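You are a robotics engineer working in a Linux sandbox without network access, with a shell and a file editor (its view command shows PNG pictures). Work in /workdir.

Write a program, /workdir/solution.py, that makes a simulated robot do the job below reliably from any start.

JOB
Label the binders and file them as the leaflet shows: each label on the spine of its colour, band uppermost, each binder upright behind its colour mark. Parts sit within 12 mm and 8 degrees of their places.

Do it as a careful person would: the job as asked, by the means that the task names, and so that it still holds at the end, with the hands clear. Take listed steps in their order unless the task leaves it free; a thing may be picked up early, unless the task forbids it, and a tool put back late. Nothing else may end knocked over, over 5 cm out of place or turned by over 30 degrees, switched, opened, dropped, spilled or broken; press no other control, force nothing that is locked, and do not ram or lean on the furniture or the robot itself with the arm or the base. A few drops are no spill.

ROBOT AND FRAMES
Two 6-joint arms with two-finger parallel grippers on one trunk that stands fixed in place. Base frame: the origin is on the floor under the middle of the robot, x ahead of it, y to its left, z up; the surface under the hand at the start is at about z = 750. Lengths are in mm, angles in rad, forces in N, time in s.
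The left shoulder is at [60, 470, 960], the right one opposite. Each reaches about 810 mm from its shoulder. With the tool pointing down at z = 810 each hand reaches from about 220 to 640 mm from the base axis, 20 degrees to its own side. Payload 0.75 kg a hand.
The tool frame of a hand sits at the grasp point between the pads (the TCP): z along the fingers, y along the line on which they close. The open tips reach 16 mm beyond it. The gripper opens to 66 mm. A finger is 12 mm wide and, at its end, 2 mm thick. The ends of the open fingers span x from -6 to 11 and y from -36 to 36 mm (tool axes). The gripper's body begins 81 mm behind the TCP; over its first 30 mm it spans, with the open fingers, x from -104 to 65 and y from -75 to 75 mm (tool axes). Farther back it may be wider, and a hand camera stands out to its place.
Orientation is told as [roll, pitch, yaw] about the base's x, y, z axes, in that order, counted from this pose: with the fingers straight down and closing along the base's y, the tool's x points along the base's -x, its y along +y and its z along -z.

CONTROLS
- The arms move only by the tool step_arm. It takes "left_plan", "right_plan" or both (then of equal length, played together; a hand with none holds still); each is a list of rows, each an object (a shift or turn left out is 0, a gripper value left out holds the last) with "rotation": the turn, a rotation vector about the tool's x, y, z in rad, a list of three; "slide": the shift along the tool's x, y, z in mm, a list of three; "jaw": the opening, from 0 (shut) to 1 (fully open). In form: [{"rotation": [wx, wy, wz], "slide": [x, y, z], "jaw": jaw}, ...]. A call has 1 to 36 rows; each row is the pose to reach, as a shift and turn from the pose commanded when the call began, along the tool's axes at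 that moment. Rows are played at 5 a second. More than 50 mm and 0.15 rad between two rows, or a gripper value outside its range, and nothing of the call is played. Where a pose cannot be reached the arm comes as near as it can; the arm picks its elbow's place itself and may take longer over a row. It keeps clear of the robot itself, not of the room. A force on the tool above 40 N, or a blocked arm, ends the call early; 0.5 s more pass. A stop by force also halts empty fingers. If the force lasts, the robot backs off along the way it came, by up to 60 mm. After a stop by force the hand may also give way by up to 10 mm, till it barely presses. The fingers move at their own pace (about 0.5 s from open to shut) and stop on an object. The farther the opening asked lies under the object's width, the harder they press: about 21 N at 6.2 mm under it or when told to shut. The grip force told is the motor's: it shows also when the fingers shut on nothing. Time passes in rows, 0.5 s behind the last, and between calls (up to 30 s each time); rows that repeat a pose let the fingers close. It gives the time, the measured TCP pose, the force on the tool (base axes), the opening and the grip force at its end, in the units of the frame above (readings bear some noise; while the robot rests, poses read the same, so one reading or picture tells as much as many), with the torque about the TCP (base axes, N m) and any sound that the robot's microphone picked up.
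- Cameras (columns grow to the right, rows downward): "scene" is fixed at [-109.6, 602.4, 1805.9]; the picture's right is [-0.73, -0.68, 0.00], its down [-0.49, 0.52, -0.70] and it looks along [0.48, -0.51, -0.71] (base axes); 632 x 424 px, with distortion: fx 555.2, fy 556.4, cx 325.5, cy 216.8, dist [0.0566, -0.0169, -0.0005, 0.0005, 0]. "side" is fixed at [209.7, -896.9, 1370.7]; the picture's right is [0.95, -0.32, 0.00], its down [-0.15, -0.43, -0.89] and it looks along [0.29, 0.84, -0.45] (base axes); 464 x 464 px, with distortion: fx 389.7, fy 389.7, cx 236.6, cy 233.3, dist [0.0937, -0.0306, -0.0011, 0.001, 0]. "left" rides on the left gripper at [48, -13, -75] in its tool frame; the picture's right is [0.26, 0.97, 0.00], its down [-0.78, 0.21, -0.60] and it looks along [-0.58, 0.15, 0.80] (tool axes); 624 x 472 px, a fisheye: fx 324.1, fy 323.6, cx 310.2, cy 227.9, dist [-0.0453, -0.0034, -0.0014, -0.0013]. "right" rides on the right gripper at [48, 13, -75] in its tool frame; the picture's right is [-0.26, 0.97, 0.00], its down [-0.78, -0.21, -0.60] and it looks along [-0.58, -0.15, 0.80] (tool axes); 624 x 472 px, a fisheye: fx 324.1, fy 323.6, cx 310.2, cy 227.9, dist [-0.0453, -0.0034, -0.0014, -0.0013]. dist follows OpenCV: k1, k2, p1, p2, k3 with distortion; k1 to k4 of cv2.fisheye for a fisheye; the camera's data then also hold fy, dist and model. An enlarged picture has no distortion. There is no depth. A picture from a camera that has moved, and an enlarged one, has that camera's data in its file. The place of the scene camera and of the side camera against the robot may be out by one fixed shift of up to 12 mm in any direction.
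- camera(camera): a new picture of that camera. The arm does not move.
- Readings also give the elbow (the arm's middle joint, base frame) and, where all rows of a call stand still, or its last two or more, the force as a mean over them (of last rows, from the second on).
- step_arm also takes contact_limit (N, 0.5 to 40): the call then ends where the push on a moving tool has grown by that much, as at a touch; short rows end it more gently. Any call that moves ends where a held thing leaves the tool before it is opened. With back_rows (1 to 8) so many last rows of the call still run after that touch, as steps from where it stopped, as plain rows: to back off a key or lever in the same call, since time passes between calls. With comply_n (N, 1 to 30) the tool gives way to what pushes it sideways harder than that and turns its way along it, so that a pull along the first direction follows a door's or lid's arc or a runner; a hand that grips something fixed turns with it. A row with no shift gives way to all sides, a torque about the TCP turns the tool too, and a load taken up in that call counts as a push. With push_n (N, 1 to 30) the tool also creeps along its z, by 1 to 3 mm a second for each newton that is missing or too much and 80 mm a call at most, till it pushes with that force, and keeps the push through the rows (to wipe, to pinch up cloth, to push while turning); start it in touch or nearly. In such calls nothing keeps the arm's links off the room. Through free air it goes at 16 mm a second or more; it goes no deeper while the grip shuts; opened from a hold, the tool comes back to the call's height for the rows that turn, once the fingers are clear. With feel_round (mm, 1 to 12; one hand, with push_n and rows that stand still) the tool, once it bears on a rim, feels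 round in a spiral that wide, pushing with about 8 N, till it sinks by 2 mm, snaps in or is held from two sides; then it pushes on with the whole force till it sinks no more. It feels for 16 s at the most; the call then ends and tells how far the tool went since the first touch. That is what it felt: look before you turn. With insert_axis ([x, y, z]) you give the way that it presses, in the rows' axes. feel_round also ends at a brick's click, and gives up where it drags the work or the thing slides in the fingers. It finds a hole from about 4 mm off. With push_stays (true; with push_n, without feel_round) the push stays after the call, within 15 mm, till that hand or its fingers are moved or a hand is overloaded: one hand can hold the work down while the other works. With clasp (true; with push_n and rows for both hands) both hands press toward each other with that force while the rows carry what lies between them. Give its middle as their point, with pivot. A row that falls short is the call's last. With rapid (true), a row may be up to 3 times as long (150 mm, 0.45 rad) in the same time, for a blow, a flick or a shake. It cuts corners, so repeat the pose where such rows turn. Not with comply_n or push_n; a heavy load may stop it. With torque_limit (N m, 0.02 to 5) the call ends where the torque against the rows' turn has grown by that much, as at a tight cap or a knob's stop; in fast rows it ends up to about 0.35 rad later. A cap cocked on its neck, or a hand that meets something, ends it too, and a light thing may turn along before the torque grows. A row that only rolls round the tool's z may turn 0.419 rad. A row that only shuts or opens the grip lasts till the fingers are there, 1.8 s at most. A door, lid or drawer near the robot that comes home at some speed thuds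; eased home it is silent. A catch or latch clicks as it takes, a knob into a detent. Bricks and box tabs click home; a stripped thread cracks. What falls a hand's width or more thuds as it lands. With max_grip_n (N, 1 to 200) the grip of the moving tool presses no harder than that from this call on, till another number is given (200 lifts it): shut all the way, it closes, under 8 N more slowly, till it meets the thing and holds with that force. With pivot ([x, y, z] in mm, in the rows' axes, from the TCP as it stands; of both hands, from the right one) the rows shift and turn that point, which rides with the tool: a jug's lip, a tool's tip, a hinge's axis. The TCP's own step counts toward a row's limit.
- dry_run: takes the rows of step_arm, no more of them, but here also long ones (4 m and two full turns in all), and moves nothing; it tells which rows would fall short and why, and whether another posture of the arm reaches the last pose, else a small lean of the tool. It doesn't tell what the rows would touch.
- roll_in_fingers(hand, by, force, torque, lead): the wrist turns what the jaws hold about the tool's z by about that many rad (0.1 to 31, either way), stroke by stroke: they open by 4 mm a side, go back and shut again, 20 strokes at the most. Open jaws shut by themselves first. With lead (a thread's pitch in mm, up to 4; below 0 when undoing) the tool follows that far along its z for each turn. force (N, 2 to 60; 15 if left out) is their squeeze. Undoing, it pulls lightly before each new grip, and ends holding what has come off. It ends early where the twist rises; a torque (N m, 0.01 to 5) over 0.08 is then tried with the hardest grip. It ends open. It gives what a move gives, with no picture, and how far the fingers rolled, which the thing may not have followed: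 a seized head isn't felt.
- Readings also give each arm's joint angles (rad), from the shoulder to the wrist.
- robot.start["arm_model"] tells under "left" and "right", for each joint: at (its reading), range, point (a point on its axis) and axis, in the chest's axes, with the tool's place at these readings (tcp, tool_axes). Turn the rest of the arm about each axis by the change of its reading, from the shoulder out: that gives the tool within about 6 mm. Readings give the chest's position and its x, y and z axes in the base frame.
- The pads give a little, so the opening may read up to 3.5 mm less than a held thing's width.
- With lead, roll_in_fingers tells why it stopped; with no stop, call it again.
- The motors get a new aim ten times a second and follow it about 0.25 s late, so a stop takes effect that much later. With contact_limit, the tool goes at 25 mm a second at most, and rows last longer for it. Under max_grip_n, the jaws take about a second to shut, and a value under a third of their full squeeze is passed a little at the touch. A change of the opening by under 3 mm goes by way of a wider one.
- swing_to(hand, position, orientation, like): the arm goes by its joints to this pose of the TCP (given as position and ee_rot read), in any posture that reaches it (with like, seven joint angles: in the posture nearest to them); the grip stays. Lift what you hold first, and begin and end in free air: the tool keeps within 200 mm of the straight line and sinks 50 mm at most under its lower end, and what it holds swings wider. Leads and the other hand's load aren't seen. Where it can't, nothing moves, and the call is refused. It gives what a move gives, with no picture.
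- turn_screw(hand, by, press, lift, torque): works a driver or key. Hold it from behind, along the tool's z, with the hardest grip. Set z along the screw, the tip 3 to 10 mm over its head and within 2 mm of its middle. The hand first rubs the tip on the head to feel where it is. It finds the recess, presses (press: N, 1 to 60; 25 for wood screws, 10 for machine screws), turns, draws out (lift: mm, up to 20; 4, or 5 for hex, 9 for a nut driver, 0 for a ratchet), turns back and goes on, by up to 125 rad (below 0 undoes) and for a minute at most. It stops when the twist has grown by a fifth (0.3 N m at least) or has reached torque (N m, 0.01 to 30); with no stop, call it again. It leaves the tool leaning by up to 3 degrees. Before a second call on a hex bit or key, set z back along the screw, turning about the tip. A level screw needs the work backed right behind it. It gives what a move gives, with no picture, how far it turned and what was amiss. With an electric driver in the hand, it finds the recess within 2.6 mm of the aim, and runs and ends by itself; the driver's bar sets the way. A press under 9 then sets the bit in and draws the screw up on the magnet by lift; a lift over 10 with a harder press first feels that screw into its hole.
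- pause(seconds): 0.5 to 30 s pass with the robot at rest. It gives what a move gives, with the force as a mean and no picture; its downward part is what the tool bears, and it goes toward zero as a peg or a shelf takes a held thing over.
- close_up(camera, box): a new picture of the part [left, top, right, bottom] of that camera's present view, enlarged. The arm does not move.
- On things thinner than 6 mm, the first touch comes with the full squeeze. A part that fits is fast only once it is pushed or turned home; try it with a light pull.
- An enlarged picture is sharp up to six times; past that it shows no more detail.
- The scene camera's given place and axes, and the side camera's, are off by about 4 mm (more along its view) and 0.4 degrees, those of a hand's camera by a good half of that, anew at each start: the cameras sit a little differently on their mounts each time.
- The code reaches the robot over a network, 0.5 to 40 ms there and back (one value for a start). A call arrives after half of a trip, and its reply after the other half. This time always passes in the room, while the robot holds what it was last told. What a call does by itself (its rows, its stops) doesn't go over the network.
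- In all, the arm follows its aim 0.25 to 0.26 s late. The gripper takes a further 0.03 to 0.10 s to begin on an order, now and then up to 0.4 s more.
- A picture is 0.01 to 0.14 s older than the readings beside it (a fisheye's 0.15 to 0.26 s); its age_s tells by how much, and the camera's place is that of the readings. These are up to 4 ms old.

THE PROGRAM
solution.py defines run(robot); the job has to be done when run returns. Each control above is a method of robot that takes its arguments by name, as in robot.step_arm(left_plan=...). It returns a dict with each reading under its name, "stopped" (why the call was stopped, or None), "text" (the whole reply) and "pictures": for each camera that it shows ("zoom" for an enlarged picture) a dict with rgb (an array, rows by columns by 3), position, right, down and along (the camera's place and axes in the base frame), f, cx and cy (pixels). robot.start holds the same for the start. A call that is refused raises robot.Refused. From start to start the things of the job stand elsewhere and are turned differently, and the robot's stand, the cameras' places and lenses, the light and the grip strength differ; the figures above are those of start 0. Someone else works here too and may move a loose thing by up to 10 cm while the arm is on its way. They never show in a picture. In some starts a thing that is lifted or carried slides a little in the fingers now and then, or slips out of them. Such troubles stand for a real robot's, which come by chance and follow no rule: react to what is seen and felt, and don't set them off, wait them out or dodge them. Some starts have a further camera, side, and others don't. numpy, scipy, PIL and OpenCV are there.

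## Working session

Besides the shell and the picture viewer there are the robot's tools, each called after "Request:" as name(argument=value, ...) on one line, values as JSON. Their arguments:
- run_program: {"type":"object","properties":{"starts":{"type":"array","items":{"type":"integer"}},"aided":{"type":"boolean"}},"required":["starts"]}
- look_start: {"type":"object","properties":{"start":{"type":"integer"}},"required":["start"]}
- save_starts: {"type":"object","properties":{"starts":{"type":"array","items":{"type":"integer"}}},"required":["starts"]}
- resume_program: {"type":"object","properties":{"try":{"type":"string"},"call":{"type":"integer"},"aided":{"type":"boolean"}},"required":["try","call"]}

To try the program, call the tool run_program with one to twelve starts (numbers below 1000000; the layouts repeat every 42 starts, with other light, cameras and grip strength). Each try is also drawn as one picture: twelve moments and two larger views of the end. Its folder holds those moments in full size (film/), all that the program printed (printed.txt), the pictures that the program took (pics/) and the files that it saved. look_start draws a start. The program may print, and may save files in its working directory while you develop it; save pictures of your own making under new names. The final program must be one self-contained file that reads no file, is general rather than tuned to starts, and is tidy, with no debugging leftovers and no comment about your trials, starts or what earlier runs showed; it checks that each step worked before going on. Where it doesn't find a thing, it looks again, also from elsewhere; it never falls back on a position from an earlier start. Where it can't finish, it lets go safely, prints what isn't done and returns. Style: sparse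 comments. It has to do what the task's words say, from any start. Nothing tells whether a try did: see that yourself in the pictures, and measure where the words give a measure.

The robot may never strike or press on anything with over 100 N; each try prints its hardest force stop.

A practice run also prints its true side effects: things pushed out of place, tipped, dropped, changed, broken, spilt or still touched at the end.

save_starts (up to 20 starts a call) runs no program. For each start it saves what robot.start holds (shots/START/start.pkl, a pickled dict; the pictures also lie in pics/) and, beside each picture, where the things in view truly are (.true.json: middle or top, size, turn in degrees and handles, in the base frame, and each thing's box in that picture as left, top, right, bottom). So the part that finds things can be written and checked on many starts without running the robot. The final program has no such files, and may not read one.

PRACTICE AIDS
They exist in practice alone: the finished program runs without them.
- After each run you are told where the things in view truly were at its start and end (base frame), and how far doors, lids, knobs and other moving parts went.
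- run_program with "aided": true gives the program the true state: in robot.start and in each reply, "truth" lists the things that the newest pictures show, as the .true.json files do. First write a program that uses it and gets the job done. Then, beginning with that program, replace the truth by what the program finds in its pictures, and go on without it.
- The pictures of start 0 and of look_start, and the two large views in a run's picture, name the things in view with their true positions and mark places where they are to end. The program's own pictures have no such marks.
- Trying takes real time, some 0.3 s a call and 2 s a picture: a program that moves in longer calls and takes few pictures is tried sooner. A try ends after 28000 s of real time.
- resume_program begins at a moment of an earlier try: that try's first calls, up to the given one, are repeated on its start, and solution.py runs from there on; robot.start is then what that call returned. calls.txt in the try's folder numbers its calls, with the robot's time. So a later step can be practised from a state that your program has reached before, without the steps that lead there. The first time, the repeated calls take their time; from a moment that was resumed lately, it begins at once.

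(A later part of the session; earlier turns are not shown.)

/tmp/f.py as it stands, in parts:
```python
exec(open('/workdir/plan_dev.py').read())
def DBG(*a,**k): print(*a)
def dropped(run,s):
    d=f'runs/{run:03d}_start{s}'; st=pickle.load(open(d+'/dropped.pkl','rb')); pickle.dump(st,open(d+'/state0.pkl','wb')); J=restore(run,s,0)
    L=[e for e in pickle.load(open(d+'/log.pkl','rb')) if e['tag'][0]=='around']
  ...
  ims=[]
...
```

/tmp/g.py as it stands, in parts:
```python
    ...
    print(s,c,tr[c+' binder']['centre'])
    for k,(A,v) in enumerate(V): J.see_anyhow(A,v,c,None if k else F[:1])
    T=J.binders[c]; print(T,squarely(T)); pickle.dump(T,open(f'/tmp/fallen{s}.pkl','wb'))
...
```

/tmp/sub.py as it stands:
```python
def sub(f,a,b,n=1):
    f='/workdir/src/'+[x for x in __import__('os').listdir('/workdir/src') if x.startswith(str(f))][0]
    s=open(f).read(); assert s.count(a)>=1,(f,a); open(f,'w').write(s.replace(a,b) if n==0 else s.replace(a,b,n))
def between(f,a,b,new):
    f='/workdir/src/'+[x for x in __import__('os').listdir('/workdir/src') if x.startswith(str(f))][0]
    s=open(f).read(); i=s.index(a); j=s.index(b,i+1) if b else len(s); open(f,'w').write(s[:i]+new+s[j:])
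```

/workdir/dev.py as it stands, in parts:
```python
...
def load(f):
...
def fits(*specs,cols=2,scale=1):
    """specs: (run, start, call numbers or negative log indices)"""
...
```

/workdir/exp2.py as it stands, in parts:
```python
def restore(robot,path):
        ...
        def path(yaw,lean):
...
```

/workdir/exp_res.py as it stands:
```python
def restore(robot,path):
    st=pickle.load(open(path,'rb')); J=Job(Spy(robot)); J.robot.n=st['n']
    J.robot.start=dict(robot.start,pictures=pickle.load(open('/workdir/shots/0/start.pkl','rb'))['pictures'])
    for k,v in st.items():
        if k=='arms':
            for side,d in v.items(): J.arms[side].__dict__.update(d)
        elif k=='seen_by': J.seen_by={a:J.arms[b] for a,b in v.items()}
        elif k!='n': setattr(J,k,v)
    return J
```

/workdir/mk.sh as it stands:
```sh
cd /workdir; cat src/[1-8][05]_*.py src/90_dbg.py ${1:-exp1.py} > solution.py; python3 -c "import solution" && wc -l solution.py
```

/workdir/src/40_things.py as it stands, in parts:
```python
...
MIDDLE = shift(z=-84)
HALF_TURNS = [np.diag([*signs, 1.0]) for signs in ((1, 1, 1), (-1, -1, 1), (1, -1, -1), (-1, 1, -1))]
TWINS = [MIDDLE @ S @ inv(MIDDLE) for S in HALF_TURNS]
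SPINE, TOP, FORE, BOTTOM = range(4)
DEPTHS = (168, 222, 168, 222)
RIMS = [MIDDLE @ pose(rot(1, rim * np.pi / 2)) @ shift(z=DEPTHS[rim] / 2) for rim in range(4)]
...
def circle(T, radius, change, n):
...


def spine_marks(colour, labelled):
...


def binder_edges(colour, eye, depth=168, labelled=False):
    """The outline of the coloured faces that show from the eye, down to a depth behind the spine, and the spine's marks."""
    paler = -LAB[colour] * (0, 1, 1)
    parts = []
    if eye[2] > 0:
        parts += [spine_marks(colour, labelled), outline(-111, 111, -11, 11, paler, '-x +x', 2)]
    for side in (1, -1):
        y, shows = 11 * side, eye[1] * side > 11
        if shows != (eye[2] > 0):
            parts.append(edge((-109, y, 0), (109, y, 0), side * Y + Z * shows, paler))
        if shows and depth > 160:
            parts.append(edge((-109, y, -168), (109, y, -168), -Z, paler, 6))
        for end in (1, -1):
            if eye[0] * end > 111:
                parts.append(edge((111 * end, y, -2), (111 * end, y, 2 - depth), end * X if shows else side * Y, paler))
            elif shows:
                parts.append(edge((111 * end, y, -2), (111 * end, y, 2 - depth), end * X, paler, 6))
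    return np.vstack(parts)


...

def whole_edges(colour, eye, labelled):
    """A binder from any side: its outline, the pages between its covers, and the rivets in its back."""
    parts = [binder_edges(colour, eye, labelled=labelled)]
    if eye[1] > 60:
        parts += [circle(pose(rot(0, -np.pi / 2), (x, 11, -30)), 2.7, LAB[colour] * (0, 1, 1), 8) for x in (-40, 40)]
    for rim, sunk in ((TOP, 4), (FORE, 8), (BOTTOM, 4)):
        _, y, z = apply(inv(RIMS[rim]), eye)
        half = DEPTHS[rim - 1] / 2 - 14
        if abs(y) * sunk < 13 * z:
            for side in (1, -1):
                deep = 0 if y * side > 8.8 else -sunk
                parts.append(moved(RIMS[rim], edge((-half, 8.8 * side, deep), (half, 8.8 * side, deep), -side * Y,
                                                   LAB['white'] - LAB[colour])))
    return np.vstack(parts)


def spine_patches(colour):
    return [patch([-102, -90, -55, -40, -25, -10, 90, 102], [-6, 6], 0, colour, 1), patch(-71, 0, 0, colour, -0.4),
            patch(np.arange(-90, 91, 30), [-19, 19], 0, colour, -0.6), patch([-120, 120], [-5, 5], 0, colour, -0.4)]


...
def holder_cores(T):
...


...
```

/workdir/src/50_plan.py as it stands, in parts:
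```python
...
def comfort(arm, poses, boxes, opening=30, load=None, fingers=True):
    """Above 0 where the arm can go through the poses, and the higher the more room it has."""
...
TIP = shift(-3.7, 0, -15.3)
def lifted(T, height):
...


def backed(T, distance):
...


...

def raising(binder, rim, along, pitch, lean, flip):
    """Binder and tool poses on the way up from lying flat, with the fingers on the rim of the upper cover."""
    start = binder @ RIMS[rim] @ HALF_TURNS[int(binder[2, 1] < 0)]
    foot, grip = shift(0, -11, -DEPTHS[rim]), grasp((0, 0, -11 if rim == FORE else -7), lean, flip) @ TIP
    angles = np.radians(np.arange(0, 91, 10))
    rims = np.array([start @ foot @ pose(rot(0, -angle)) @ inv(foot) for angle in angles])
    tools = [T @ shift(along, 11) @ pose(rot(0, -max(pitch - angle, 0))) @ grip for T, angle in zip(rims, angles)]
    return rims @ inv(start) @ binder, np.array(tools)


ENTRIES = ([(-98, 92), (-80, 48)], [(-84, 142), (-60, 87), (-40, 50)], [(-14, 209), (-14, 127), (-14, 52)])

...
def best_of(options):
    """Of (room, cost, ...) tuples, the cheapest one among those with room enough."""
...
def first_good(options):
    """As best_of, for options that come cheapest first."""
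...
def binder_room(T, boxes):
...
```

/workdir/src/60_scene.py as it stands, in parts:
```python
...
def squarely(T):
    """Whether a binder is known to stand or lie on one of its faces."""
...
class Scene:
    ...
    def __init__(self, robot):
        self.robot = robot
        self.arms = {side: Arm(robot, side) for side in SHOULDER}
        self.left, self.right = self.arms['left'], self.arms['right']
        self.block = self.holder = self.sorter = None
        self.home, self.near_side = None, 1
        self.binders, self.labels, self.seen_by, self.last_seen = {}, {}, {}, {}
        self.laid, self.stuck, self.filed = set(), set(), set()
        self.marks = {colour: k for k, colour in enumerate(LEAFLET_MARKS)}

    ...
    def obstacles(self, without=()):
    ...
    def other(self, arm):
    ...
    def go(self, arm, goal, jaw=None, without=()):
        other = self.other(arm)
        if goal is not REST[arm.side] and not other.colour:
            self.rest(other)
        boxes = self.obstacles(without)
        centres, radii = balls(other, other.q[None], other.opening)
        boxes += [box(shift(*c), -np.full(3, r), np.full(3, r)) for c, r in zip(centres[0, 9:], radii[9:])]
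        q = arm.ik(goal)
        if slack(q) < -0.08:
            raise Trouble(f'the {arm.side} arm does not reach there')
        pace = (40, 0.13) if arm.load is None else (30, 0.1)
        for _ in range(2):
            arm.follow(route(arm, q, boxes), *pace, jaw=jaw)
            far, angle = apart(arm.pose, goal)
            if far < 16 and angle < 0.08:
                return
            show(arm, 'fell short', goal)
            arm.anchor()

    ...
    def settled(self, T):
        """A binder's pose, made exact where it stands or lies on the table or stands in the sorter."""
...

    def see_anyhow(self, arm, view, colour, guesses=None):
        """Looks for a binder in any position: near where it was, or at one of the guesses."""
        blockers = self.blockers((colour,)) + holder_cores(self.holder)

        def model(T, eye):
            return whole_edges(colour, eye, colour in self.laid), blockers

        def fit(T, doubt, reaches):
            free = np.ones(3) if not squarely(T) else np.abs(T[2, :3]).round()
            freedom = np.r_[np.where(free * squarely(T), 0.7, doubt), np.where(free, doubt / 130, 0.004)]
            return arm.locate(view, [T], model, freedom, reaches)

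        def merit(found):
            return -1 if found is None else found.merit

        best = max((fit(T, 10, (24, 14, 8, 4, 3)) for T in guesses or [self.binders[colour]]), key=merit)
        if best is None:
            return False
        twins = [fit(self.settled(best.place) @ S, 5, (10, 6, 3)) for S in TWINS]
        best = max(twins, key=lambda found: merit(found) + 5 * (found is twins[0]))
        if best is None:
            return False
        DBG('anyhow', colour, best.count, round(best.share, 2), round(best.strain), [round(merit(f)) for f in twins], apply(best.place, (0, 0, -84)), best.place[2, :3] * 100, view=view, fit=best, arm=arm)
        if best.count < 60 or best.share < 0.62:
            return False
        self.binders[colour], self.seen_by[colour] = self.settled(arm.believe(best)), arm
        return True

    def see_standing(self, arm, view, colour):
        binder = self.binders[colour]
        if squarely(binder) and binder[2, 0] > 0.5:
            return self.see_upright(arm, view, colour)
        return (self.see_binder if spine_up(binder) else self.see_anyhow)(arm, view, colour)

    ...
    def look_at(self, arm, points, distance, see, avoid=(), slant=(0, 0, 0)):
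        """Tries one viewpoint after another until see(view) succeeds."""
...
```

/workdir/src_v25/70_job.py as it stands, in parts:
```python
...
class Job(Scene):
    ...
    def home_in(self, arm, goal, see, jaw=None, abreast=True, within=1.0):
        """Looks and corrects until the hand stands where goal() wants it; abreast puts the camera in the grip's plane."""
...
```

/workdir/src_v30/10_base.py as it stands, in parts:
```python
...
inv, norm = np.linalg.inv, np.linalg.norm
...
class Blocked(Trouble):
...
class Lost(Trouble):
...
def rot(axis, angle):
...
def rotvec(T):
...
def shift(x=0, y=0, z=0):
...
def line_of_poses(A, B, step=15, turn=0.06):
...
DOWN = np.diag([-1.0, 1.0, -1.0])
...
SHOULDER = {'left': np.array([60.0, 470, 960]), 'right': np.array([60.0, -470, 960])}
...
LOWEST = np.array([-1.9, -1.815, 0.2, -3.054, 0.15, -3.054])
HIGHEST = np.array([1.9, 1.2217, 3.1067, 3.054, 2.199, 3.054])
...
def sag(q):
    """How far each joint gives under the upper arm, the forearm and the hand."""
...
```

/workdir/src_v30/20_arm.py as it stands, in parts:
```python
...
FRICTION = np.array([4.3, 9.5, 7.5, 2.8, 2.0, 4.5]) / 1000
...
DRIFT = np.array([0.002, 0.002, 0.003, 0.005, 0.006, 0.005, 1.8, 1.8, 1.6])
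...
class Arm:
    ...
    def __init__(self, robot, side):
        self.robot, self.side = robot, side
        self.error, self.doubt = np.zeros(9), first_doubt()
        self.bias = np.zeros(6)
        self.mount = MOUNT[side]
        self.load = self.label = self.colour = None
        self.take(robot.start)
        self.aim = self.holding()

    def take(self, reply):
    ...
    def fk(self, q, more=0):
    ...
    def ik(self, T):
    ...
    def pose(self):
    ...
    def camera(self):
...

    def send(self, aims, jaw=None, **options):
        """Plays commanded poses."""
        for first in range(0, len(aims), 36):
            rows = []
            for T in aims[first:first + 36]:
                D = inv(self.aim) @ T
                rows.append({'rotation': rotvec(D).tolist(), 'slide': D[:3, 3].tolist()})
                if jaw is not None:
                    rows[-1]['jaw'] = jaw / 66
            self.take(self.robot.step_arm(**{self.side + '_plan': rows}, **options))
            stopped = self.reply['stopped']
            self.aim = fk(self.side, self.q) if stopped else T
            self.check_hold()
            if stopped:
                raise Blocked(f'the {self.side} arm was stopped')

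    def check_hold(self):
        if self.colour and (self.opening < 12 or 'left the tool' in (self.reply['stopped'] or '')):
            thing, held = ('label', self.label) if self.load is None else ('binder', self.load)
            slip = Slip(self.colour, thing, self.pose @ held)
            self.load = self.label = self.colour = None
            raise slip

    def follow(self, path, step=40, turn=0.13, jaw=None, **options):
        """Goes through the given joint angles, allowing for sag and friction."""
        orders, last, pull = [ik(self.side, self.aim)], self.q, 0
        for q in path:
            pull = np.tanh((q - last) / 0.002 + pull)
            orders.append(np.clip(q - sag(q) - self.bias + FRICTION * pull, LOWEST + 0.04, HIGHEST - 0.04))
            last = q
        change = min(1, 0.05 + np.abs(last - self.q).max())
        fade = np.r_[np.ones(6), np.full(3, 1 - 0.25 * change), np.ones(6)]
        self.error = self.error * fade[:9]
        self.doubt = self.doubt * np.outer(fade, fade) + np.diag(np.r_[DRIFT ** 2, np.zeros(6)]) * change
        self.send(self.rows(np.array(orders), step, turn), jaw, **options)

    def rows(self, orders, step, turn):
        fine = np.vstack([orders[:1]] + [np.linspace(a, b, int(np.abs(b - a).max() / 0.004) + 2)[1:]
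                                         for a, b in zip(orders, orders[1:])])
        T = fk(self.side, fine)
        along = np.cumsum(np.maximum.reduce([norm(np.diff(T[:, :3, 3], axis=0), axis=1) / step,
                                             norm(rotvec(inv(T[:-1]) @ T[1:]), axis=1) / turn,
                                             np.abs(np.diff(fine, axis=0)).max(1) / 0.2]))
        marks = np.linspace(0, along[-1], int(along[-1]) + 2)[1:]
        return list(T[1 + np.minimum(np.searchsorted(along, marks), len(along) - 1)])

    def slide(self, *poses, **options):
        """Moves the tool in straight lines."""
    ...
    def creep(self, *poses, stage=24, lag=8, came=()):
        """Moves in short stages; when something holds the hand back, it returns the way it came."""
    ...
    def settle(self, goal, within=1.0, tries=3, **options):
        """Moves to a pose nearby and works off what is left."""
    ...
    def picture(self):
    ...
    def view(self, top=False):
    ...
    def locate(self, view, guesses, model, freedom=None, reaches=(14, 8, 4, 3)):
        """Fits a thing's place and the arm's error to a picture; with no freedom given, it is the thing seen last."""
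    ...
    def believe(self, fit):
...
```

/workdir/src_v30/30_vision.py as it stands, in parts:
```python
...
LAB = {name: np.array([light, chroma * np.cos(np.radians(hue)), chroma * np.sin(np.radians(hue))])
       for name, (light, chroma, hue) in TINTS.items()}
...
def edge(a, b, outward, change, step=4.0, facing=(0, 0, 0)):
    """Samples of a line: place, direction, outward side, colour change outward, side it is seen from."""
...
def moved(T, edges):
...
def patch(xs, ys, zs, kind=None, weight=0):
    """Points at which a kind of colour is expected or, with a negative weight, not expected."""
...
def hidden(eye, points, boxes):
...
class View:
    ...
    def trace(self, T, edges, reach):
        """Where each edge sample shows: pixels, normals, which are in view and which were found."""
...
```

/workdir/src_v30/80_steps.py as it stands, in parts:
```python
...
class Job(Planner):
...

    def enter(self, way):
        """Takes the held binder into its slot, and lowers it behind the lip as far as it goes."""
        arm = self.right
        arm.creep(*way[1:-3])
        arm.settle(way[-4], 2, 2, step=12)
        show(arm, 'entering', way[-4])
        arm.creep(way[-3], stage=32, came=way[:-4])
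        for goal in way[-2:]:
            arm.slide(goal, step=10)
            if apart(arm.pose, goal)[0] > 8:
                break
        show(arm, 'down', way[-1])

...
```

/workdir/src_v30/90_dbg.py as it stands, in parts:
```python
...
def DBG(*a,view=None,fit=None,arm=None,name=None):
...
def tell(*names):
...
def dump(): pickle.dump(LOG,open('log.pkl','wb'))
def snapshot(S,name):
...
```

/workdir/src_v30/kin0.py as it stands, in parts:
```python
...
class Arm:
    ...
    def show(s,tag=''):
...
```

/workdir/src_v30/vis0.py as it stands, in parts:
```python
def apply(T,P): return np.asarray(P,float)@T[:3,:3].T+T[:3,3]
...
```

View /workdir/v/a.png

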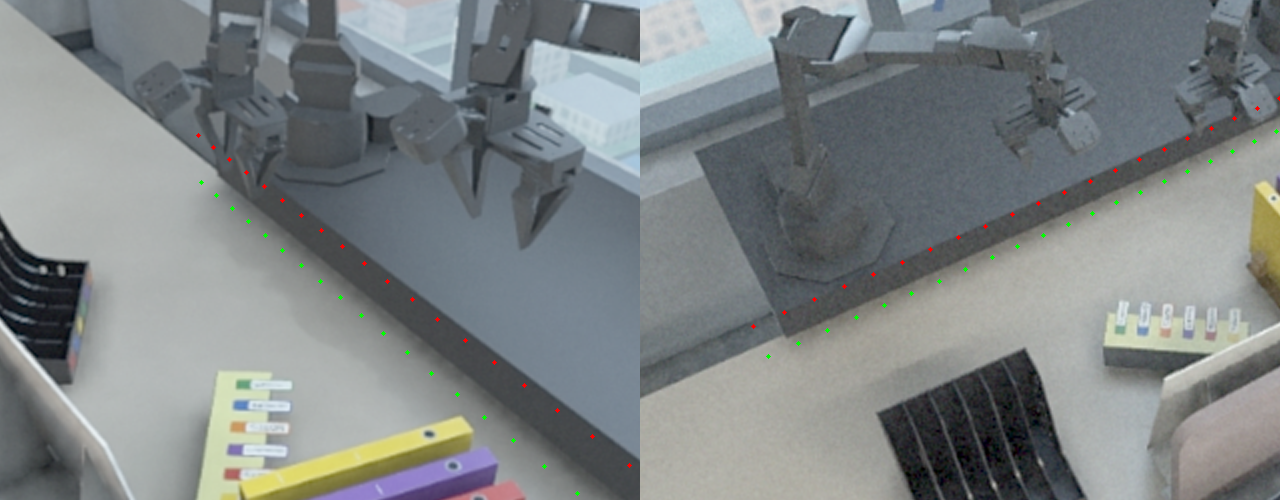

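```bash
cd /workdir; cat > /tmp/e.py <<'EOF'
exec(open('/tmp/sub.py').read())
between(20,"    def send(","    def check_hold(",'''    def plan(self, aims, jaw=None):
        return [{'rotation': rotvec(D).tolist(), 'slide': D[:3, 3].tolist(), **({} if jaw is None else {'jaw': jaw / 66})}
                for D in inv(self.aim) @ np.array(aims)]

    def heed(self, reply, aim):
        self.take(reply)
        self.aim = fk(self.side, self.q) if reply['stopped'] else aim
        self.check_hold()

    def send(self, aims, jaw=None, **options):
        """Plays commanded poses."""
        for first in range(0, len(aims), 36):
            part = aims[first:first + 36]
            self.heed(self.robot.step_arm(**{self.side + '_plan': self.plan(part, jaw)}, **options), part[-1])
            if self.reply['stopped']:
                raise Blocked(f'the {self.side} arm was stopped')

''')
between(20,"    def follow(","    def rows(",'''    def orders(self, path):
        """Motor angles that lead through the given joint angles, allowing for sag and friction."""
        orders, last, pull = [], self.q, 0
        for q in path:
            pull = np.tanh((q - last) / 0.002 + pull)
            orders.append(np.clip(q - sag(q) - self.bias + FRICTION * pull, LOWEST + 0.04, HIGHEST - 0.04))
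            last = q
        change = min(1, 0.05 + np.abs(last - self.q).max())
        fade = np.r_[np.ones(6), np.full(3, 1 - 0.25 * change), np.ones(6)]
        self.error = self.error * fade[:9]
        self.doubt = self.doubt * np.outer(fade, fade) + np.diag(np.r_[DRIFT ** 2, np.zeros(6)]) * change
        return np.array(orders)

    def follow(self, path, step=40, turn=0.13, jaw=None, **options):
        self.send(self.rows(np.vstack([ik(self.side, self.aim), self.orders(path)]), step, turn), jaw, **options)

''')
s=open('/workdir/src/20_arm.py').read().rstrip()+'''


def together(robot, ways):
    """Moves both hands at once, each through its own poses."""
    aims = {arm: fk(arm.side, arm.orders(arm.ik(way))) for arm, way in ways.items()}
    reply = robot.step_arm(**{arm.side + '_plan': arm.plan(poses) for arm, poses in aims.items()})
    for arm, poses in aims.items():
        arm.heed(reply, poses[-1])
    if reply['stopped']:
        raise Blocked('the arms were stopped')


'''
open('/workdir/src/20_arm.py','w').write(s)
sub(20,"        self.load = self.label = self.colour = None\n        self.take(robot.start)","        self.load = self.label = self.colour = None\n        self.waiting = False\n        self.take(robot.start)")
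sub(60,"and not other.colour:","and not (other.colour or other.waiting):")
between(50,"def raising(","ENTRIES = ",'''def raised(binder, rim):
    """Poses of a flat binder on its way up to standing with this rim uppermost."""
    foot = binder @ RIMS[rim] @ HALF_TURNS[int(binder[2, 1] < 0)] @ shift(0, -11, -DEPTHS[rim])
    return np.array([foot @ pose(rot(0, -angle)) @ inv(foot) @ binder for angle in np.radians(np.arange(0, 91, 4.5))])


def clasping(binder, rim, end, lean, spin, off):
    """Tool poses that keep the shut fingertips at one side of a binder while it is raised, this far off."""
    outward = end * (binder @ RIMS[rim])[:3, 0]
    spot = apply(RIMS[rim], (end * (DEPTHS[rim - 1] / 2 + 4 + off), 0, -25))
    R = Rotation.from_rotvec(lean * np.cross(Z, outward)).as_matrix() @ rot(2, spin) @ DOWN
    return np.array([pose(R, apply(T, spot) + (2 - 5 * share) * Z) @ TIP
                     for T, share in zip(raised(binder, rim), np.linspace(0, 1, 21))])


''')
sub(40,"    parts = []\n    if eye[2] > 0:\n        parts += [spine_marks","    parts = [np.zeros((0, 15))]\n    if eye[2] > 0:\n        parts += [spine_marks")
s=open('/workdir/src/70_job.py').read().rstrip()+'''

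    def clasp_choice(self, colour, binder, rim, arm):
        """How this hand presses on its side of a flat binder."""
        boxes = self.obstacles((colour,))
        end = np.sign((binder @ RIMS[rim])[1, 0] * SHOULDER[arm.side][1])
        ways = [(end, lean, spin) for lean in (0.6, 0.4, 0.85) for spin in np.radians([0, 40, -40, 90, -90, 140, -140, 180])]

        def room(way):
            poses = clasping(binder, rim, *way, 10)[::5]
            return comfort(arm, np.concatenate([lifted(poses[:1], 50), poses]), boxes, 0, fingers=False)

        return first_good((room(way), k / 150, way) for k, way in enumerate(ways))

    def raising_choice(self, colour, binder):
        """Which rim of a flat binder the two hands bring up."""
        boxes, options = self.obstacles((colour,)), []
        for rim in (SPINE, TOP):
            room = min(abs((binder @ RIMS[rim])[1, 0]) * 4 - 2, *(binder_room(T, boxes) + 0.2 for T in raised(binder, rim)[::5]))
            for arm in self.arms.values():
                if room > 0:
                    room = min(room, self.clasp_choice(colour, binder, rim, arm)[0])
            options.append((room, 0.2 * ((rim == TOP) != (colour in self.stuck)), rim))
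        return best_of(options)


'''
open('/workdir/src/70_job.py','w').write(s)
sub(80,"    def enter(",'''    def raise_binder(self, colour, rim):
        """Clasps a flat binder between the fingertips of both hands and swings it up."""
        ways, seen = {arm: self.clasp_choice(colour, self.binders[colour], rim, arm)[2] for arm in self.arms.values()}, {}
        twin = self.binders[colour][:3, :3]

        def beside(arm):
            return clasping(seen.get(arm, self.binders[colour]), rim, *ways[arm], 14)

        try:
            for arm in self.arms.values():
                if not self.home_in(arm, lambda: lifted(beside(arm)[0], 50), lambda view: self.see_anyhow(arm, view, colour), 0, False, 2):
                    raise Lost(colour)
                if np.trace(twin.T @ self.binders[colour][:3, :3]) < 2.5:
                    return
                seen[arm], arm.waiting = self.binders[colour], True
                arm.creep(beside(arm)[0])
                arm.settle(beside(arm)[0], 1.5)
            swings = {arm: clasping(seen[arm], rim, *ways[arm], -7) for arm in seen}
            together(self.robot, {arm: line_of_poses(arm.pose, swings[arm][0], 4)[:1] + list(np.linspace(beside(arm)[0], swings[arm][0], 6)[1:]) for arm in seen})
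            for arm in seen: show(arm, 'clasp', swings[arm][0])
            for k in (1, 8, 15):
                together(self.robot, {arm: swings[arm][k:k + 7] for arm in seen})
                for arm in seen: show(arm, 'swung', swings[arm][k:k + 7][-1])
                arm.picture(); tell(colour + ' binder')
            together(self.robot, {arm: np.linspace(swings[arm][-1], beside(arm)[-1], 8)[1:] for arm in seen})
            self.binders[colour] = self.settled(raised(self.binders[colour], rim)[-1])
        finally:
            for arm in self.arms.values():
                arm.waiting = False
        for arm in seen:
            arm.slide(backed(arm.pose, 50), step=20)
        if not self.look_at_binder(self.right, colour):
            raise Lost(colour)

    def enter(''')
sub(60,"    def see_standing(",'''    def look_at_binder(self, arm, colour, slant=0.5):
        binder = self.binders[colour]
        across = binder[:3, 1] * (1, 1, 0) + binder[:3, 2] * (1, 1, 0) * abs(binder[2, 1])
        return self.look_at(arm, apply(binder, patch(np.linspace(-120, 120, 5), 0, [10, -84, -178])[0]), 330,
                            lambda view: self.see_anyhow(arm, view, colour), slant=slant * across / max(norm(across), 1))

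    def see_standing(''')
EOF
python3 /tmp/e.py; sed -i "s/    for k,v in st.items():\$/    for A in st['arms'].values(): A['waiting']=False\n    for k,v in st.items():/" exp_res.py
cat > /tmp/g2.py <<'EOF'
exec(open('/tmp/f.py').read().split('if __name__')[0])
J,V,c,tr=dropped(30,33); T=pickle.load(open('/tmp/fallen33.pkl','rb')); M=T@MIDDLE
for x,y in ((300,-50),(310,-160),(340,-220),(310,-100)):
  t=time.time(); o=[]
  for yaw in range(0,360,30):
    P=shift(x,y)@pose(rot(2,np.radians(yaw)))@shift(*-M[:3,3]*(1,1,0))@T
    r=J.raising_choice(c,P); o.append(f'{r[0]:.1f}/{r[2]}')
  print(x,y,*o,f'{time.time()-t:.1f}s')
EOF
python3 /tmp/g2.py
```

```text
300 -50 -0.1/0 -1.1/0 -0.5/0 -0.8/1 -1.2/0 -0.6/0 0.1/0 -1.1/0 -0.8/0 -0.9/1 -0.7/1 -0.2/0 0.1s
310 -160 0.0/0 -0.1/0 -0.7/0 -0.4/1 -0.8/0 -0.7/0 0.5/0 -0.1/1 -0.2/1 -0.8/1 -0.3/0 -1.0/0 0.1s
340 -220 -0.4/0 -0.1/0 -0.5/0 0.1/1 -0.2/1 -0.5/1 0.1/0 0.3/0 -0.5/0 -0.4/1 -0.0/1 -0.5/1 0.3s
310 -100 -0.2/0 -0.6/1 -0.8/1 -0.4/1 -0.8/0 -0.2/0 0.3/0 -0.3/1 -0.7/0 -1.0/1 -1.2/0 -0.6/0 0.1s
```

```bash
cd /workdir; cat exp_res.py > exp2.py; cat >> exp2.py <<'EOF'
def run(robot):
    S=restore(robot,'/workdir/runs/032_start33/dragged.pkl'); c='red'; arm=S.right
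    try:
        DBG(S.raising_choice(c,S.binders[c]),[S.clasp_choice(c,S.binders[c],SPINE,a) for a in S.arms.values()])
        S.raise_binder(c,SPINE); tell('red binder')
        snapshot(S,'raised.pkl'); print(S.robot.n)
    except Exception as e:
        import traceback; print(traceback.format_exc()[-600:])
    finally: dump()
EOF
bash mk.sh exp2.py
```

```text
2030 solution.py
```

Request:
resume_program(try="032_start33", call=71, aided=true)

```text
start 33: the program ran to its end; ended at 113 s after 9 calls; force stops 0; side effects: none; picture: runs/036_start33/film.png
truly, at the start (base frame, mm): binder holder middle [602.0, -410.0, 845.0], turned -121.0 degrees; red binder middle [487.0, 256.0, 842.0], turned -101.0 degrees; red spine label middle [503.0, 42.0, 810.0], turned -126.0 degrees; blue binder middle [513.0, 386.0, 842.0], turned -101.0 degrees; blue spine label middle [439.0, -46.0, 810.0], turned -126.0 degrees; yellow binder middle [470.0, 170.0, 842.0], turned -101.0 degrees; yellow spine label middle [524.0, 71.0, 810.0], turned -126.0 degrees; green binder middle [504.0, 343.0, 842.0], turned -101.0 degrees; green spine label middle [418.0, -75.0, 810.0], turned -126.0 degrees; purple binder middle [478.0, 213.0, 842.0], turned -101.0 degrees; purple spine label middle [482.0, 13.0, 810.0], turned -126.0 degrees; orange binder middle [496.0, 299.0, 842.0], turned -101.0 degrees; orange spine label middle [461.0, -17.0, 810.0], turned -126.0 degrees; label block middle [492.0, -17.0, 780.0], turned -126.0 degrees; leaflet middle [689.0, -43.0, 889.0], turned -87.0 degrees; slotted sorter middle [491.0, 278.0, 775.0], turned -101.0 degrees
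truly, at the end (base frame, mm): binder holder middle [602.0, -410.0, 845.0], turned -121.0 degrees; red binder middle [314.0, -159.0, 761.0], turned 35.0 degrees; red spine label middle [503.0, 42.0, 810.0], turned -126.0 degrees; blue binder middle [513.0, 386.0, 842.0], turned -101.0 degrees; blue spine label middle [440.0, -46.0, 810.0], turned -126.0 degrees; yellow binder middle [472.0, 170.0, 842.0], turned -102.0 degrees; yellow spine label middle [524.0, 71.0, 810.0], turned -126.0 degrees; green binder middle [504.0, 343.0, 842.0], turned -101.0 degrees; green spine label middle [419.0, -75.0, 810.0], turned -126.0 degrees; purple binder middle [478.0, 213.0, 842.0], turned -101.0 degrees; purple spine label middle [482.0, 13.0, 810.0], turned -126.0 degrees; orange binder middle [496.0, 299.0, 842.0], turned -101.0 degrees; orange spine label middle [461.0, -17.0, 810.0], turned -126.0 degrees; label block middle [492.0, -17.0, 780.0], turned -126.0 degrees; leaflet middle [689.0, -43.0, 889.0], turned -87.0 degrees; slotted sorter middle [491.0, 278.0, 775.0], turned -101.0 degrees
80
```

```bash
cd /workdir; cut -c1-260 runs/036_start33/dbg.txt
```

```text
(np.float64(0.049762756105199646), 0.0, 0) [(np.float64(0.24360963921817982), 0.08, (np.float64(-1.0), 0.4, np.float64(-1.5707963267948966))), (1.0, 0.0, (np.float64(1.0), 0.6, np.float64(0.0)))] 
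anyhow red 143 0.78 0 [104, 105, 112, 107] [ 313.2 -160.   761.1] [  -0. -100.   -0.]  #75
  home 126.2 0.4 
anyhow red 133 0.78 0 [103, 103, 107, 108] [ 313.6 -161.6  761. ] [   0. -100.    0.]  #78
  home 4.4 0.2 
   true ('red binder', [314.0, -159.0, 761.0], 35.0, 90) 
```

```bash
cd /workdir; python3 -c "
exec(open('dev.py').read())
def picfile(d,n):
    fs=[f for f in sorted(glob.glob(d+'/pics/*.png'),key=lambda f:int(os.path.basename(f).split('_')[0])) if '/000_' not in f]
    return fs[[e['n'] for e in pickle.load(open(d+'/log.pkl','rb'))].index(n)+1]
fits((36,33,-2,-1))"; ls runs/036_start33/pics; tail -4 runs/036_start33/calls.txt
```

```text
090_right.json
090_right.png
095_left.json
095_left.png
098_left.json
098_left.png
77 111.6 s pause
78 111.6 s camera
79 112.7 s step_arm
80 113.5 s step_arm
```

View /workdir/v/a.png

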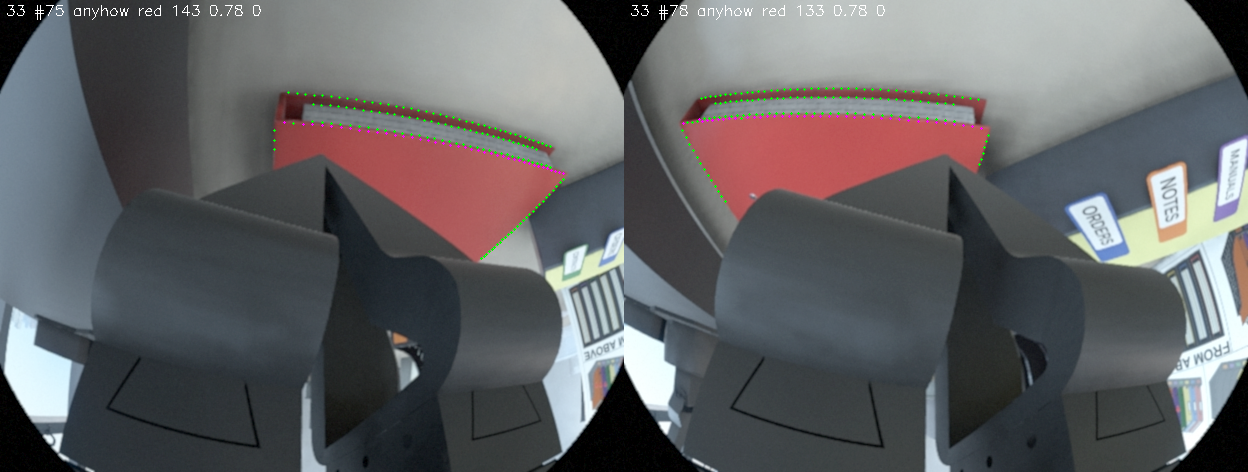

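```bash
cd /workdir; cat > /tmp/e.py <<'EOF'
exec(open('/tmp/sub.py').read())
between(40,"def whole_edges(","def spine_patches(",'''def page_edges(colour, eye, rim):
    """Where the pages meet the covers, if the eye sees into this rim."""
    _, y, z = apply(inv(RIMS[rim]), eye)
    half, sunk = DEPTHS[rim - 1] / 2 - 14, 8 if rim == FORE else 4
    return [moved(RIMS[rim] @ shift(0, 8.8 * side, -sunk * (y * side < 8.8)),
                  edge(-half * X, half * X, -side * Y, LAB['white'] - LAB[colour]))
            for side in (1, -1) if abs(y) * sunk < 13 * z]


def whole_edges(colour, eye, labelled):
    """A binder from any side: its outline, and the pages between its covers."""
    edges = binder_edges(colour, eye, labelled=labelled)
    for rim in (TOP, FORE, BOTTOM):
        if apply(inv(RIMS[rim]), eye)[2] > 0:
            near_rim = (apply(inv(RIMS[rim]), edges[:, :3])[:, 2] > -0.5) & (edges[:, 1] * eye[1] > 121)
            edges = np.vstack([edges[~near_rim], *page_edges(colour, eye, rim)])
    return edges


def telling_edges(colour, eye, labelled):
    """What tells a binder's sides apart: the rivets in its back, the marks on its spine and the pages at its fore edge."""
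    parts = [np.zeros((0, 15))] + [edges[::3] for edges in page_edges(colour, eye, FORE)]
    if eye[1] > 0.4 * norm(eye):
        parts += [circle(pose(rot(0, -np.pi / 2), (x, 11, -30)), 2.7, LAB[colour] * (0, 1, 1), 8) for x in (-40, 40)]
    if eye[2] > 0.4 * norm(eye):
        parts.append(spine_marks(colour, labelled))
    return np.vstack(parts)


''')
between(60,"    def see_anyhow(","    def look_at_binder(",'''    def see_anyhow(self, arm, view, colour, guess=None):
        """Looks for a binder in any position, near where it was or at a guess."""
        blockers, labelled = self.blockers((colour,)) + holder_cores(self.holder), colour in self.laid
        place = self.binders[colour] if guess is None else guess
        for doubt, reaches in ((10, (24, 14, 8, 4)), (5, (10, 6, 3))):
            upward = np.abs(place[2, :3]).round() * squarely(place)
            freedom = np.r_[np.where(upward, 0.7, doubt), np.where(upward == squarely(place), doubt / 130, 0.004)]
            fit = arm.locate(view, [place], lambda T, eye: (whole_edges(colour, eye, labelled), blockers), freedom, reaches)
            if fit is None:
                return False
            place = self.settled(fit.place)
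        DBG('anyhow', colour, fit.count, round(fit.share, 2), round(fit.strain), apply(fit.place, (0, 0, -84)), fit.place[2, :3] * 100, view=view, fit=fit, arm=arm)
        if fit.count < 60 or fit.share < 0.62:
            return False
        self.binders[colour], self.seen_by[colour] = self.settled(arm.believe(fit)), arm
        votes = self.votes.setdefault(colour, np.zeros(4))
        for k, T in enumerate(fit.place @ TWINS):
            edges = telling_edges(colour, apply(inv(T), arm.camera[:3, 3]), labelled)
            edges = edges[~hidden(arm.camera[:3, 3], apply(T, edges[:, :3]), blockers)]
            if len(edges):
                marks = view.fit(edges, lambda x: inv(arm.camera) @ T @ shift(*x), np.eye(3), (4, 3))
                votes[k] += 2 * marks.count - marks.shown.sum()
        DBG('   votes', votes)
        return True

    def tell_sides(self, colour):
        """Takes the binder to lie the way round that its marks speak for; whether they do so clearly."""
        votes = self.votes[colour]
        best = np.argmax(votes)
        self.binders[colour], self.votes[colour] = self.binders[colour] @ TWINS[best], votes[np.arange(4) ^ best]
        return np.diff(np.sort(votes))[-1] > 7

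''')
sub(60,"self.binders, self.labels, self.seen_by, self.last_seen = {}, {}, {}, {}","self.binders, self.labels, self.seen_by, self.last_seen, self.votes = {}, {}, {}, {}, {}")
sub(40,"TWINS = [MIDDLE @ S @ inv(MIDDLE) for S in HALF_TURNS]","TWINS = MIDDLE @ np.array(HALF_TURNS) @ inv(MIDDLE)")
sub(80,"""                if np.trace(twin.T @ self.binders[colour][:3, :3]) < 2.5:
                    return
""","")
sub(80,"""        twin = self.binders[colour][:3, :3]
""","")
EOF
python3 /tmp/e.py; sed -i 's/J.see_anyhow(A,v,c,None if k else F\[:1\])/J.see_anyhow(A,v,c,None if k else F[0]); print(J.tell_sides(c))/; /if s==33/,$d' /tmp/g.py; python3 /tmp/g.py | grep -v "^ *\[\|search"; bash mk.sh exp2.py
```

```text
14 orange [307.0, 79.0, 802.0]
    anyhow orange 224 0.82 0 [305.76  77.01 800.01] [-37.18 -92.82   1.37]
       votes [  0. -16.  16.   0.]
True
    anyhow orange 129 0.87 0 [307.02  77.8  799.63] [-36.76  92.99   1.18]
       votes [ 24.   0.   0. -29.]
True
    anyhow orange 162 0.87 0 [306.55  76.87 801.05] [-37.65  92.64  -0.28]
       votes [ 36.   0.   0. -45.]
True
27 orange [245.0, -475.0, 803.0]
    anyhow orange 106 1.0 0 [ 237.61 -478.53  804.95] [ -0.74 -85.46 -51.93]
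       votes [  0. -16.  -8.   0.]
False
    anyhow orange 143 0.99 0 [ 242.21 -475.03  804.51] [  2.38 -83.39 -55.14]
       votes [  0. -32. -24.   0.]
False
    anyhow orange 140 0.76 0 [ 241.26 -474.37  801.84] [  0.19 -84.71 -53.14]
       votes [  1. -49. -68. -24.]
True
28 orange [377.0, -813.0, 761.0]
    anyhow orange 138 0.69 0 [ 368.88 -823.75  760.97] [  -0.03 -100.      0.01]
       votes [  0. -16. -16.   0.]
False
    anyhow orange 76 1.0 0 [ 372.56 -821.24  761.  ] [   0.01 -100.     -0.  ]
       votes [  0. -32. -16.   0.]
False
    anyhow orange 6 1.0 0 [ 373.94 -817.81  760.99] [   0. -100.    0.]
False
33 red [291.0, 73.0, 761.0]
    anyhow red 146 1.0 0 [289.61  70.11 761.  ] [  -0.03 -100.     -0.  ]
       votes [  0. -16.  16.   0.]
True
    anyhow red 228 1.0 0 [290.    69.12 761.03] [ -0.05 100.    -0.02]
       votes [ 28.   0.   0. -32.]
True
    anyhow red 110 0.68 0 [293.99  70.62 760.95] [ -0.01 100.     0.03]
       votes [ 34.   0.   0. -48.]
True
2044 solution.py
```

Request:
resume_program(try="032_start33", call=71, aided=true)

```text
start 33: the program ran to its end; ended at 156 s after 41 calls; force stops 0; side effects: none; picture: runs/037_start33/film.png
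truly, at the start (base frame, mm): binder holder middle [602.0, -410.0, 845.0], turned -121.0 degrees; red binder middle [487.0, 256.0, 842.0], turned -101.0 degrees; red spine label middle [503.0, 42.0, 810.0], turned -126.0 degrees; blue binder middle [513.0, 386.0, 842.0], turned -101.0 degrees; blue spine label middle [439.0, -46.0, 810.0], turned -126.0 degrees; yellow binder middle [470.0, 170.0, 842.0], turned -101.0 degrees; yellow spine label middle [524.0, 71.0, 810.0], turned -126.0 degrees; green binder middle [504.0, 343.0, 842.0], turned -101.0 degrees; green spine label middle [418.0, -75.0, 810.0], turned -126.0 degrees; purple binder middle [478.0, 213.0, 842.0], turned -101.0 degrees; purple spine label middle [482.0, 13.0, 810.0], turned -126.0 degrees; orange binder middle [496.0, 299.0, 842.0], turned -101.0 degrees; orange spine label middle [461.0, -17.0, 810.0], turned -126.0 degrees; label block middle [492.0, -17.0, 780.0], turned -126.0 degrees; leaflet middle [689.0, -43.0, 889.0], turned -87.0 degrees; slotted sorter middle [491.0, 278.0, 775.0], turned -101.0 degrees
truly, at the end (base frame, mm): binder holder middle [602.0, -410.0, 845.0], turned -121.0 degrees; red binder middle [316.0, -162.0, 761.0], turned -82.0 degrees; red spine label middle [503.0, 42.0, 810.0], turned -126.0 degrees; blue binder middle [513.0, 386.0, 842.0], turned -101.0 degrees; blue spine label middle [440.0, -46.0, 810.0], turned -126.0 degrees; yellow binder middle [472.0, 170.0, 842.0], turned -102.0 degrees; yellow spine label middle [524.0, 71.0, 810.0], turned -126.0 degrees; green binder middle [504.0, 343.0, 842.0], turned -101.0 degrees; green spine label middle [419.0, -75.0, 810.0], turned -126.0 degrees; purple binder middle [478.0, 213.0, 842.0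], turned -101.0 degrees; purple spine label middle [482.0, 13.0, 810.0], turned -126.0 degrees; orange binder middle [496.0, 299.0, 842.0], turned -101.0 degrees; orange spine label middle [461.0, -17.0, 810.0], turned -126.0 degrees; lower shell middle [460.0, 553.0, 760.0], turned -90.0 degrees
Traceback (most recent call last):
  File "solution.py", line 2040, in run
    S.raise_binder(c,SPINE); tell('red binder')
    ~~~~~~~~~~~~~~^^^^^^^^^
  File "solution.py", line 1859, in raise_binder
    raise Lost(colour)
<run_path>.Lost: the red binder is not where it was
```

```bash
cd /workdir; cut -c1-200 runs/037_start33/dbg.txt
```

```text
(np.float64(0.049762756105199646), 0.0, 0) [(np.float64(0.24360963921817982), 0.08, (np.float64(-1.0), 0.4, np.float64(-1.5707963267948966))), (1.0, 0.0, (np.float64(1.0), 0.6, np.float64(0.0)))] 
anyhow red 135 1.0 0 [ 313.3 -160.1  761. ] [ -0. 100.   0.]  #75
   votes [ 0.  0.  0. -8.] 
  home 8.3 0.4 
anyhow red 114 0.84 0 [ 307.6 -160.8  760.9] [  0. 100.   0.]  #84
   votes [ 10.   0.   0. -16.] 
  home 5.2 0.2 
clasp l 124.3 [238.6 -52.8 774.1] e [ 0.9  6.9 -4.5] 1.2 F [-3.4 15.9  3.2] o 0.0 17.8   
clasp r 124.3 [ 275.6 -291.6  774. ] e [ 3.9 -6.4 -1.3] 1.1 F [-3.8 -9.1  4.4] o 0.0 17.8   
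swung l 126.2 [263.1 -54.1 845.7] e [-1.2  1.7 -4.1] 0.2 F [-0.7 -0.7 -5.2] o 0.0 18.5   
swung r 126.2 [ 299.1 -280.9  846.8] e [0.9 0.  0.2] 0.3 F [-0.1  1.2 -4.8] o 0.0 17.9   
   true ('red binder', [316.0, -162.0, 761.0], -82.0, 90) 
swung l 129.2 [325.2 -44.9 897.4] e [0.5 1.6 0.9] 0.3 F [-5.8  9.4  0.3] o 0.0 18.5   
swung r 129.2 [ 358.5 -272.2  892.3] e [ 0.  -1.  -0.9] 0.4 F [-6.3 -0.7 -0.1] o 0.0 17.9   
   true ('red binder', [316.0, -162.0, 761.0], -82.0, 90) 
swung l 132.0 [390.4 -35.7 907.6] e [0.4 0.9 2.1] 0.4 F [-6.6  9.1 -1. ] o 0.0 17.8   
swung r 132.0 [ 425.6 -263.2  902.6] e [ 1.8 -2.7  0.3] 0.2 F [-6.7 -1.2  1.1] o 0.0 18.2   
   true ('red binder', [316.0, -162.0, 761.0], -82.0, 90) 
anyhow red 17 0.08 0 [ 406.7 -154.4  834. ] [  0.  -0. 100.]  #106
anyhow red 24 0.11 1 [ 389.9 -153.3  834. ] [ -0.   0. 100.]  #109
anyhow red 25 0.09 0 [ 397.2 -132.9  834. ] [ -0.  -0. 100.]  #112
```

```bash
cd /workdir; grep -n "step_arm" runs/037_start33/calls.txt | sed -n '40,75p' | tr '\n' ';' | cut -c1-900; echo; python3 - <<'EOF'
exec(open('/tmp/sub.py').read())
sub(80,"""            for k in (1, 8, 15):
                together(self.robot, {arm: swings[arm][k:k + 7] for arm in seen})
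                for arm in seen: show(arm, 'swung', swings[arm][k:k + 7][-1])
                arm.picture(); tell(colour + ' binder')
""","""            for arm in seen: arm.picture()
            for k, n in ((1, 1), (2, 1), (3, 2), (5, 5), (10, 5), (15, 6)):
                together(self.robot, {arm: np.linspace(swings[arm][k - 1], swings[arm][k], 4)[1:] if n == 1 else swings[arm][k:k + n] for arm in seen})
                for arm in seen: show(arm, 'swung', swings[arm][k + n - 1])
                arm.picture(); tell(colour + ' binder')
""")
EOF
bash mk.sh exp2.py
```

```text
73:73 108.0 s step_arm;76:76 109.9 s step_arm;77:77 110.6 s step_arm;78:78 111.6 s step_arm;79:79 112.5 s step_arm;80:80 113.4 s step_arm;81:81 114.2 s step_arm;82:82 116.9 s step_arm;85:85 118.8 s step_arm;86:86 119.5 s step_arm;87:87 120.7 s step_arm;88:88 121.6 s step_arm;89:89 122.5 s step_arm;90:90 124.3 s step_arm;91:91 126.2 s step_arm;94:94 129.2 s step_arm;97:97 132.0 s step_arm;100:100 135.0 s step_arm;101:101 136.1 s step_arm;102:102 137.3 s step_arm;103:103 140.8 s step_arm;104:104 142.4 s step_arm;107:107 147.3 s step_arm;110:110 154.7 s step_arm;

2045 solution.py
```

Request:
resume_program(try="032_start33", call=71, aided=true)

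```text
start 33: the program ran to its end; ended at 166 s after 56 calls; force stops 0; side effects: none; picture: runs/038_start33/film.png
truly, at the start (base frame, mm): binder holder middle [602.0, -410.0, 845.0], turned -121.0 degrees; red binder middle [487.0, 256.0, 842.0], turned -101.0 degrees; red spine label middle [503.0, 42.0, 810.0], turned -126.0 degrees; blue binder middle [513.0, 386.0, 842.0], turned -101.0 degrees; blue spine label middle [439.0, -46.0, 810.0], turned -126.0 degrees; yellow binder middle [470.0, 170.0, 842.0], turned -101.0 degrees; yellow spine label middle [524.0, 71.0, 810.0], turned -126.0 degrees; green binder middle [504.0, 343.0, 842.0], turned -101.0 degrees; green spine label middle [418.0, -75.0, 810.0], turned -126.0 degrees; purple binder middle [478.0, 213.0, 842.0], turned -101.0 degrees; purple spine label middle [482.0, 13.0, 810.0], turned -126.0 degrees; orange binder middle [496.0, 299.0, 842.0], turned -101.0 degrees; orange spine label middle [461.0, -17.0, 810.0], turned -126.0 degrees; label block middle [492.0, -17.0, 780.0], turned -126.0 degrees; leaflet middle [689.0, -43.0, 889.0], turned -87.0 degrees; slotted sorter middle [491.0, 278.0, 775.0], turned -101.0 degrees
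truly, at the end (base frame, mm): binder holder middle [602.0, -410.0, 845.0], turned -121.0 degrees; red binder middle [315.0, -164.0, 761.0], turned -34.0 degrees; red spine label middle [503.0, 42.0, 810.0], turned -126.0 degrees; blue binder middle [513.0, 386.0, 842.0], turned -101.0 degrees; blue spine label middle [440.0, -46.0, 810.0], turned -126.0 degrees; yellow binder middle [472.0, 170.0, 842.0], turned -102.0 degrees; yellow spine label middle [524.0, 71.0, 810.0], turned -126.0 degrees; green binder middle [504.0, 343.0, 842.0], turned -101.0 degrees; green spine label middle [419.0, -75.0, 810.0], turned -126.0 degrees; purple binder middle [478.0, 213.0, 842.0], turned -101.0 degrees; purple spine label middle [482.0, 13.0, 810.0], turned -126.0 degrees; orange binder middle [496.0, 299.0, 842.0], turned -101.0 degrees; orange spine label middle [461.0, -17.0, 810.0], turned -126.0 degrees; lower shell middle [460.0, 553.0, 760.0], turned -90.0 degrees
Traceback (most recent call last):
  File "solution.py", line 2041, in run
    S.raise_binder(c,SPINE); tell('red binder')
    ~~~~~~~~~~~~~~^^^^^^^^^
  File "solution.py", line 1860, in raise_binder
    raise Lost(colour)
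<run_path>.Lost: the red binder is not where it was
```

```bash
cd /workdir; d=$(ls -d runs/*start33 | tail -1); echo $d; grep -v "votes\|anyhow" $d/dbg.txt | cut -c1-130; python3 -c "
import cv2,glob,numpy as np
f=sorted(glob.glob('$d/pics/*.png')); f=[x for x in f if '000_' not in x]; print(f)
cv2.imwrite('v/a.png',np.hstack([cv2.resize((255*(cv2.imread(x)[60:260,220:430]/255)**.6).astype('u1'),None,fx=2,fy=2,interpolation=cv2.INTER_CUBIC) for x in f[3:6]]))"
```

```text
runs/038_start33
(np.float64(0.049762756105199646), 0.0, 0) [(np.float64(0.24360963921817982), 0.08, (np.float64(-1.0), 0.4, np.float64(-1.57079632
  home 9.0 0.4 
  home 3.7 0.1 
clasp l 125.9 [237.3 -52.8 773.8] e [-0.5  7.  -4.8] 1.4 F [-4.4 15.9  2.2] o 0.0 18.5   
clasp r 125.9 [ 277.2 -291.1  774.5] e [ 5.7 -5.7 -0.8] 1.3 F [-3.2 -8.9  3. ] o 0.0 18.1   
swung l 129.2 [236.8 -52.6 779.5] e [-2.3  7.  -9.9] 1.7 F [-1.6  3.2 -4.9] o 0.0 17.7   
swung r 129.2 [ 275.9 -289.8  785. ] e [ 3.  -4.6 -1.2] 0.9 F [ 0.4 -4.5 -3.3] o 0.0 18.3   
   true ('red binder', [315.0, -164.0, 761.0], -34.0, 90) 
swung l 131.3 [239.  -59.1 796.5] e [-2.2  0.2 -3.8] 0.5 F [-1.2 -1.  -4. ] o 0.0 18.6   
swung r 131.3 [ 277.  -285.5  796.7] e [ 2.  -0.6 -0.3] 0.5 F [-1.2 -0.8 -5.4] o 0.0 18.2   
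   true ('red binder', [315.0, -164.0, 761.0], -34.0, 90) 
swung l 133.4 [246.6 -56.9 819.1] e [-1.5  1.4 -2.1] 0.5 F [-0.6 -1.5 -4.5] o 0.0 18.3   
swung r 133.4 [ 282.3 -284.2  819.1] e [ 0.5 -0.4  1.2] 0.4 F [-0.6  0.4 -5.8] o 0.0 18.1   
   true ('red binder', [315.0, -164.0, 761.0], -34.0, 90) 
swung l 136.1 [278.7 -51.8 862.3] e [-0.   1.9 -4.2] 0.5 F [-0.7 -0.8 -3.7] o 0.0 17.7   
swung r 136.1 [ 312.8 -278.8  863.5] e [0.3 0.1 0.2] 0.3 F [-0.4  0.4 -4.9] o 0.0 18.6   
   true ('red binder', [315.0, -164.0, 761.0], -34.0, 90) 
swung l 138.7 [325.  -45.8 897.1] e [0.3 0.9 0.6] 0.3 F [-5.1  8.5 -1.2] o 0.0 17.9   
swung r 138.7 [ 358.  -271.2  892.6] e [-0.3  0.3 -0.6] 0.5 F [-6.4 -0.7  1. ] o 0.0 18.0   
   true ('red binder', [315.0, -164.0, 761.0], -34.0, 90) 
swung l 141.5 [389.7 -36.3 906.9] e [-0.3  0.5  1.4] 0.3 F [-7.9  9.8 -0.1] o 0.0 17.8   
swung r 141.5 [ 422.9 -259.5  902.1] e [-0.7  1.5 -0.2] 0.2 F [-7.3 -0.4 -0.5] o 0.0 18.4   
   true ('red binder', [315.0, -164.0, 761.0], -34.0, 90) 
['runs/038_start33/pics/090_right.png', 'runs/038_start33/pics/095_left.png', 'runs/038_start33/pics/106_right.png', 'runs/038_start33/pics/117_left.png', 'runs/038_start33/pics/119_right.png', 'runs/038_start33/pics/122_right.png', 'runs/038_start33/pics/125_right.png', 'runs/038_start33/pics/129_right.png', 'runs/038_start33/pics/132_right.png', 'runs/038_start33/pics/135_right.png', 'runs/038_start33/pics/139_right.png', 'runs/038_start33/pics/147_right.png', 'runs/038_start33/pics/150_right.png', 'runs/038_start33/pics/154_right.png']
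```

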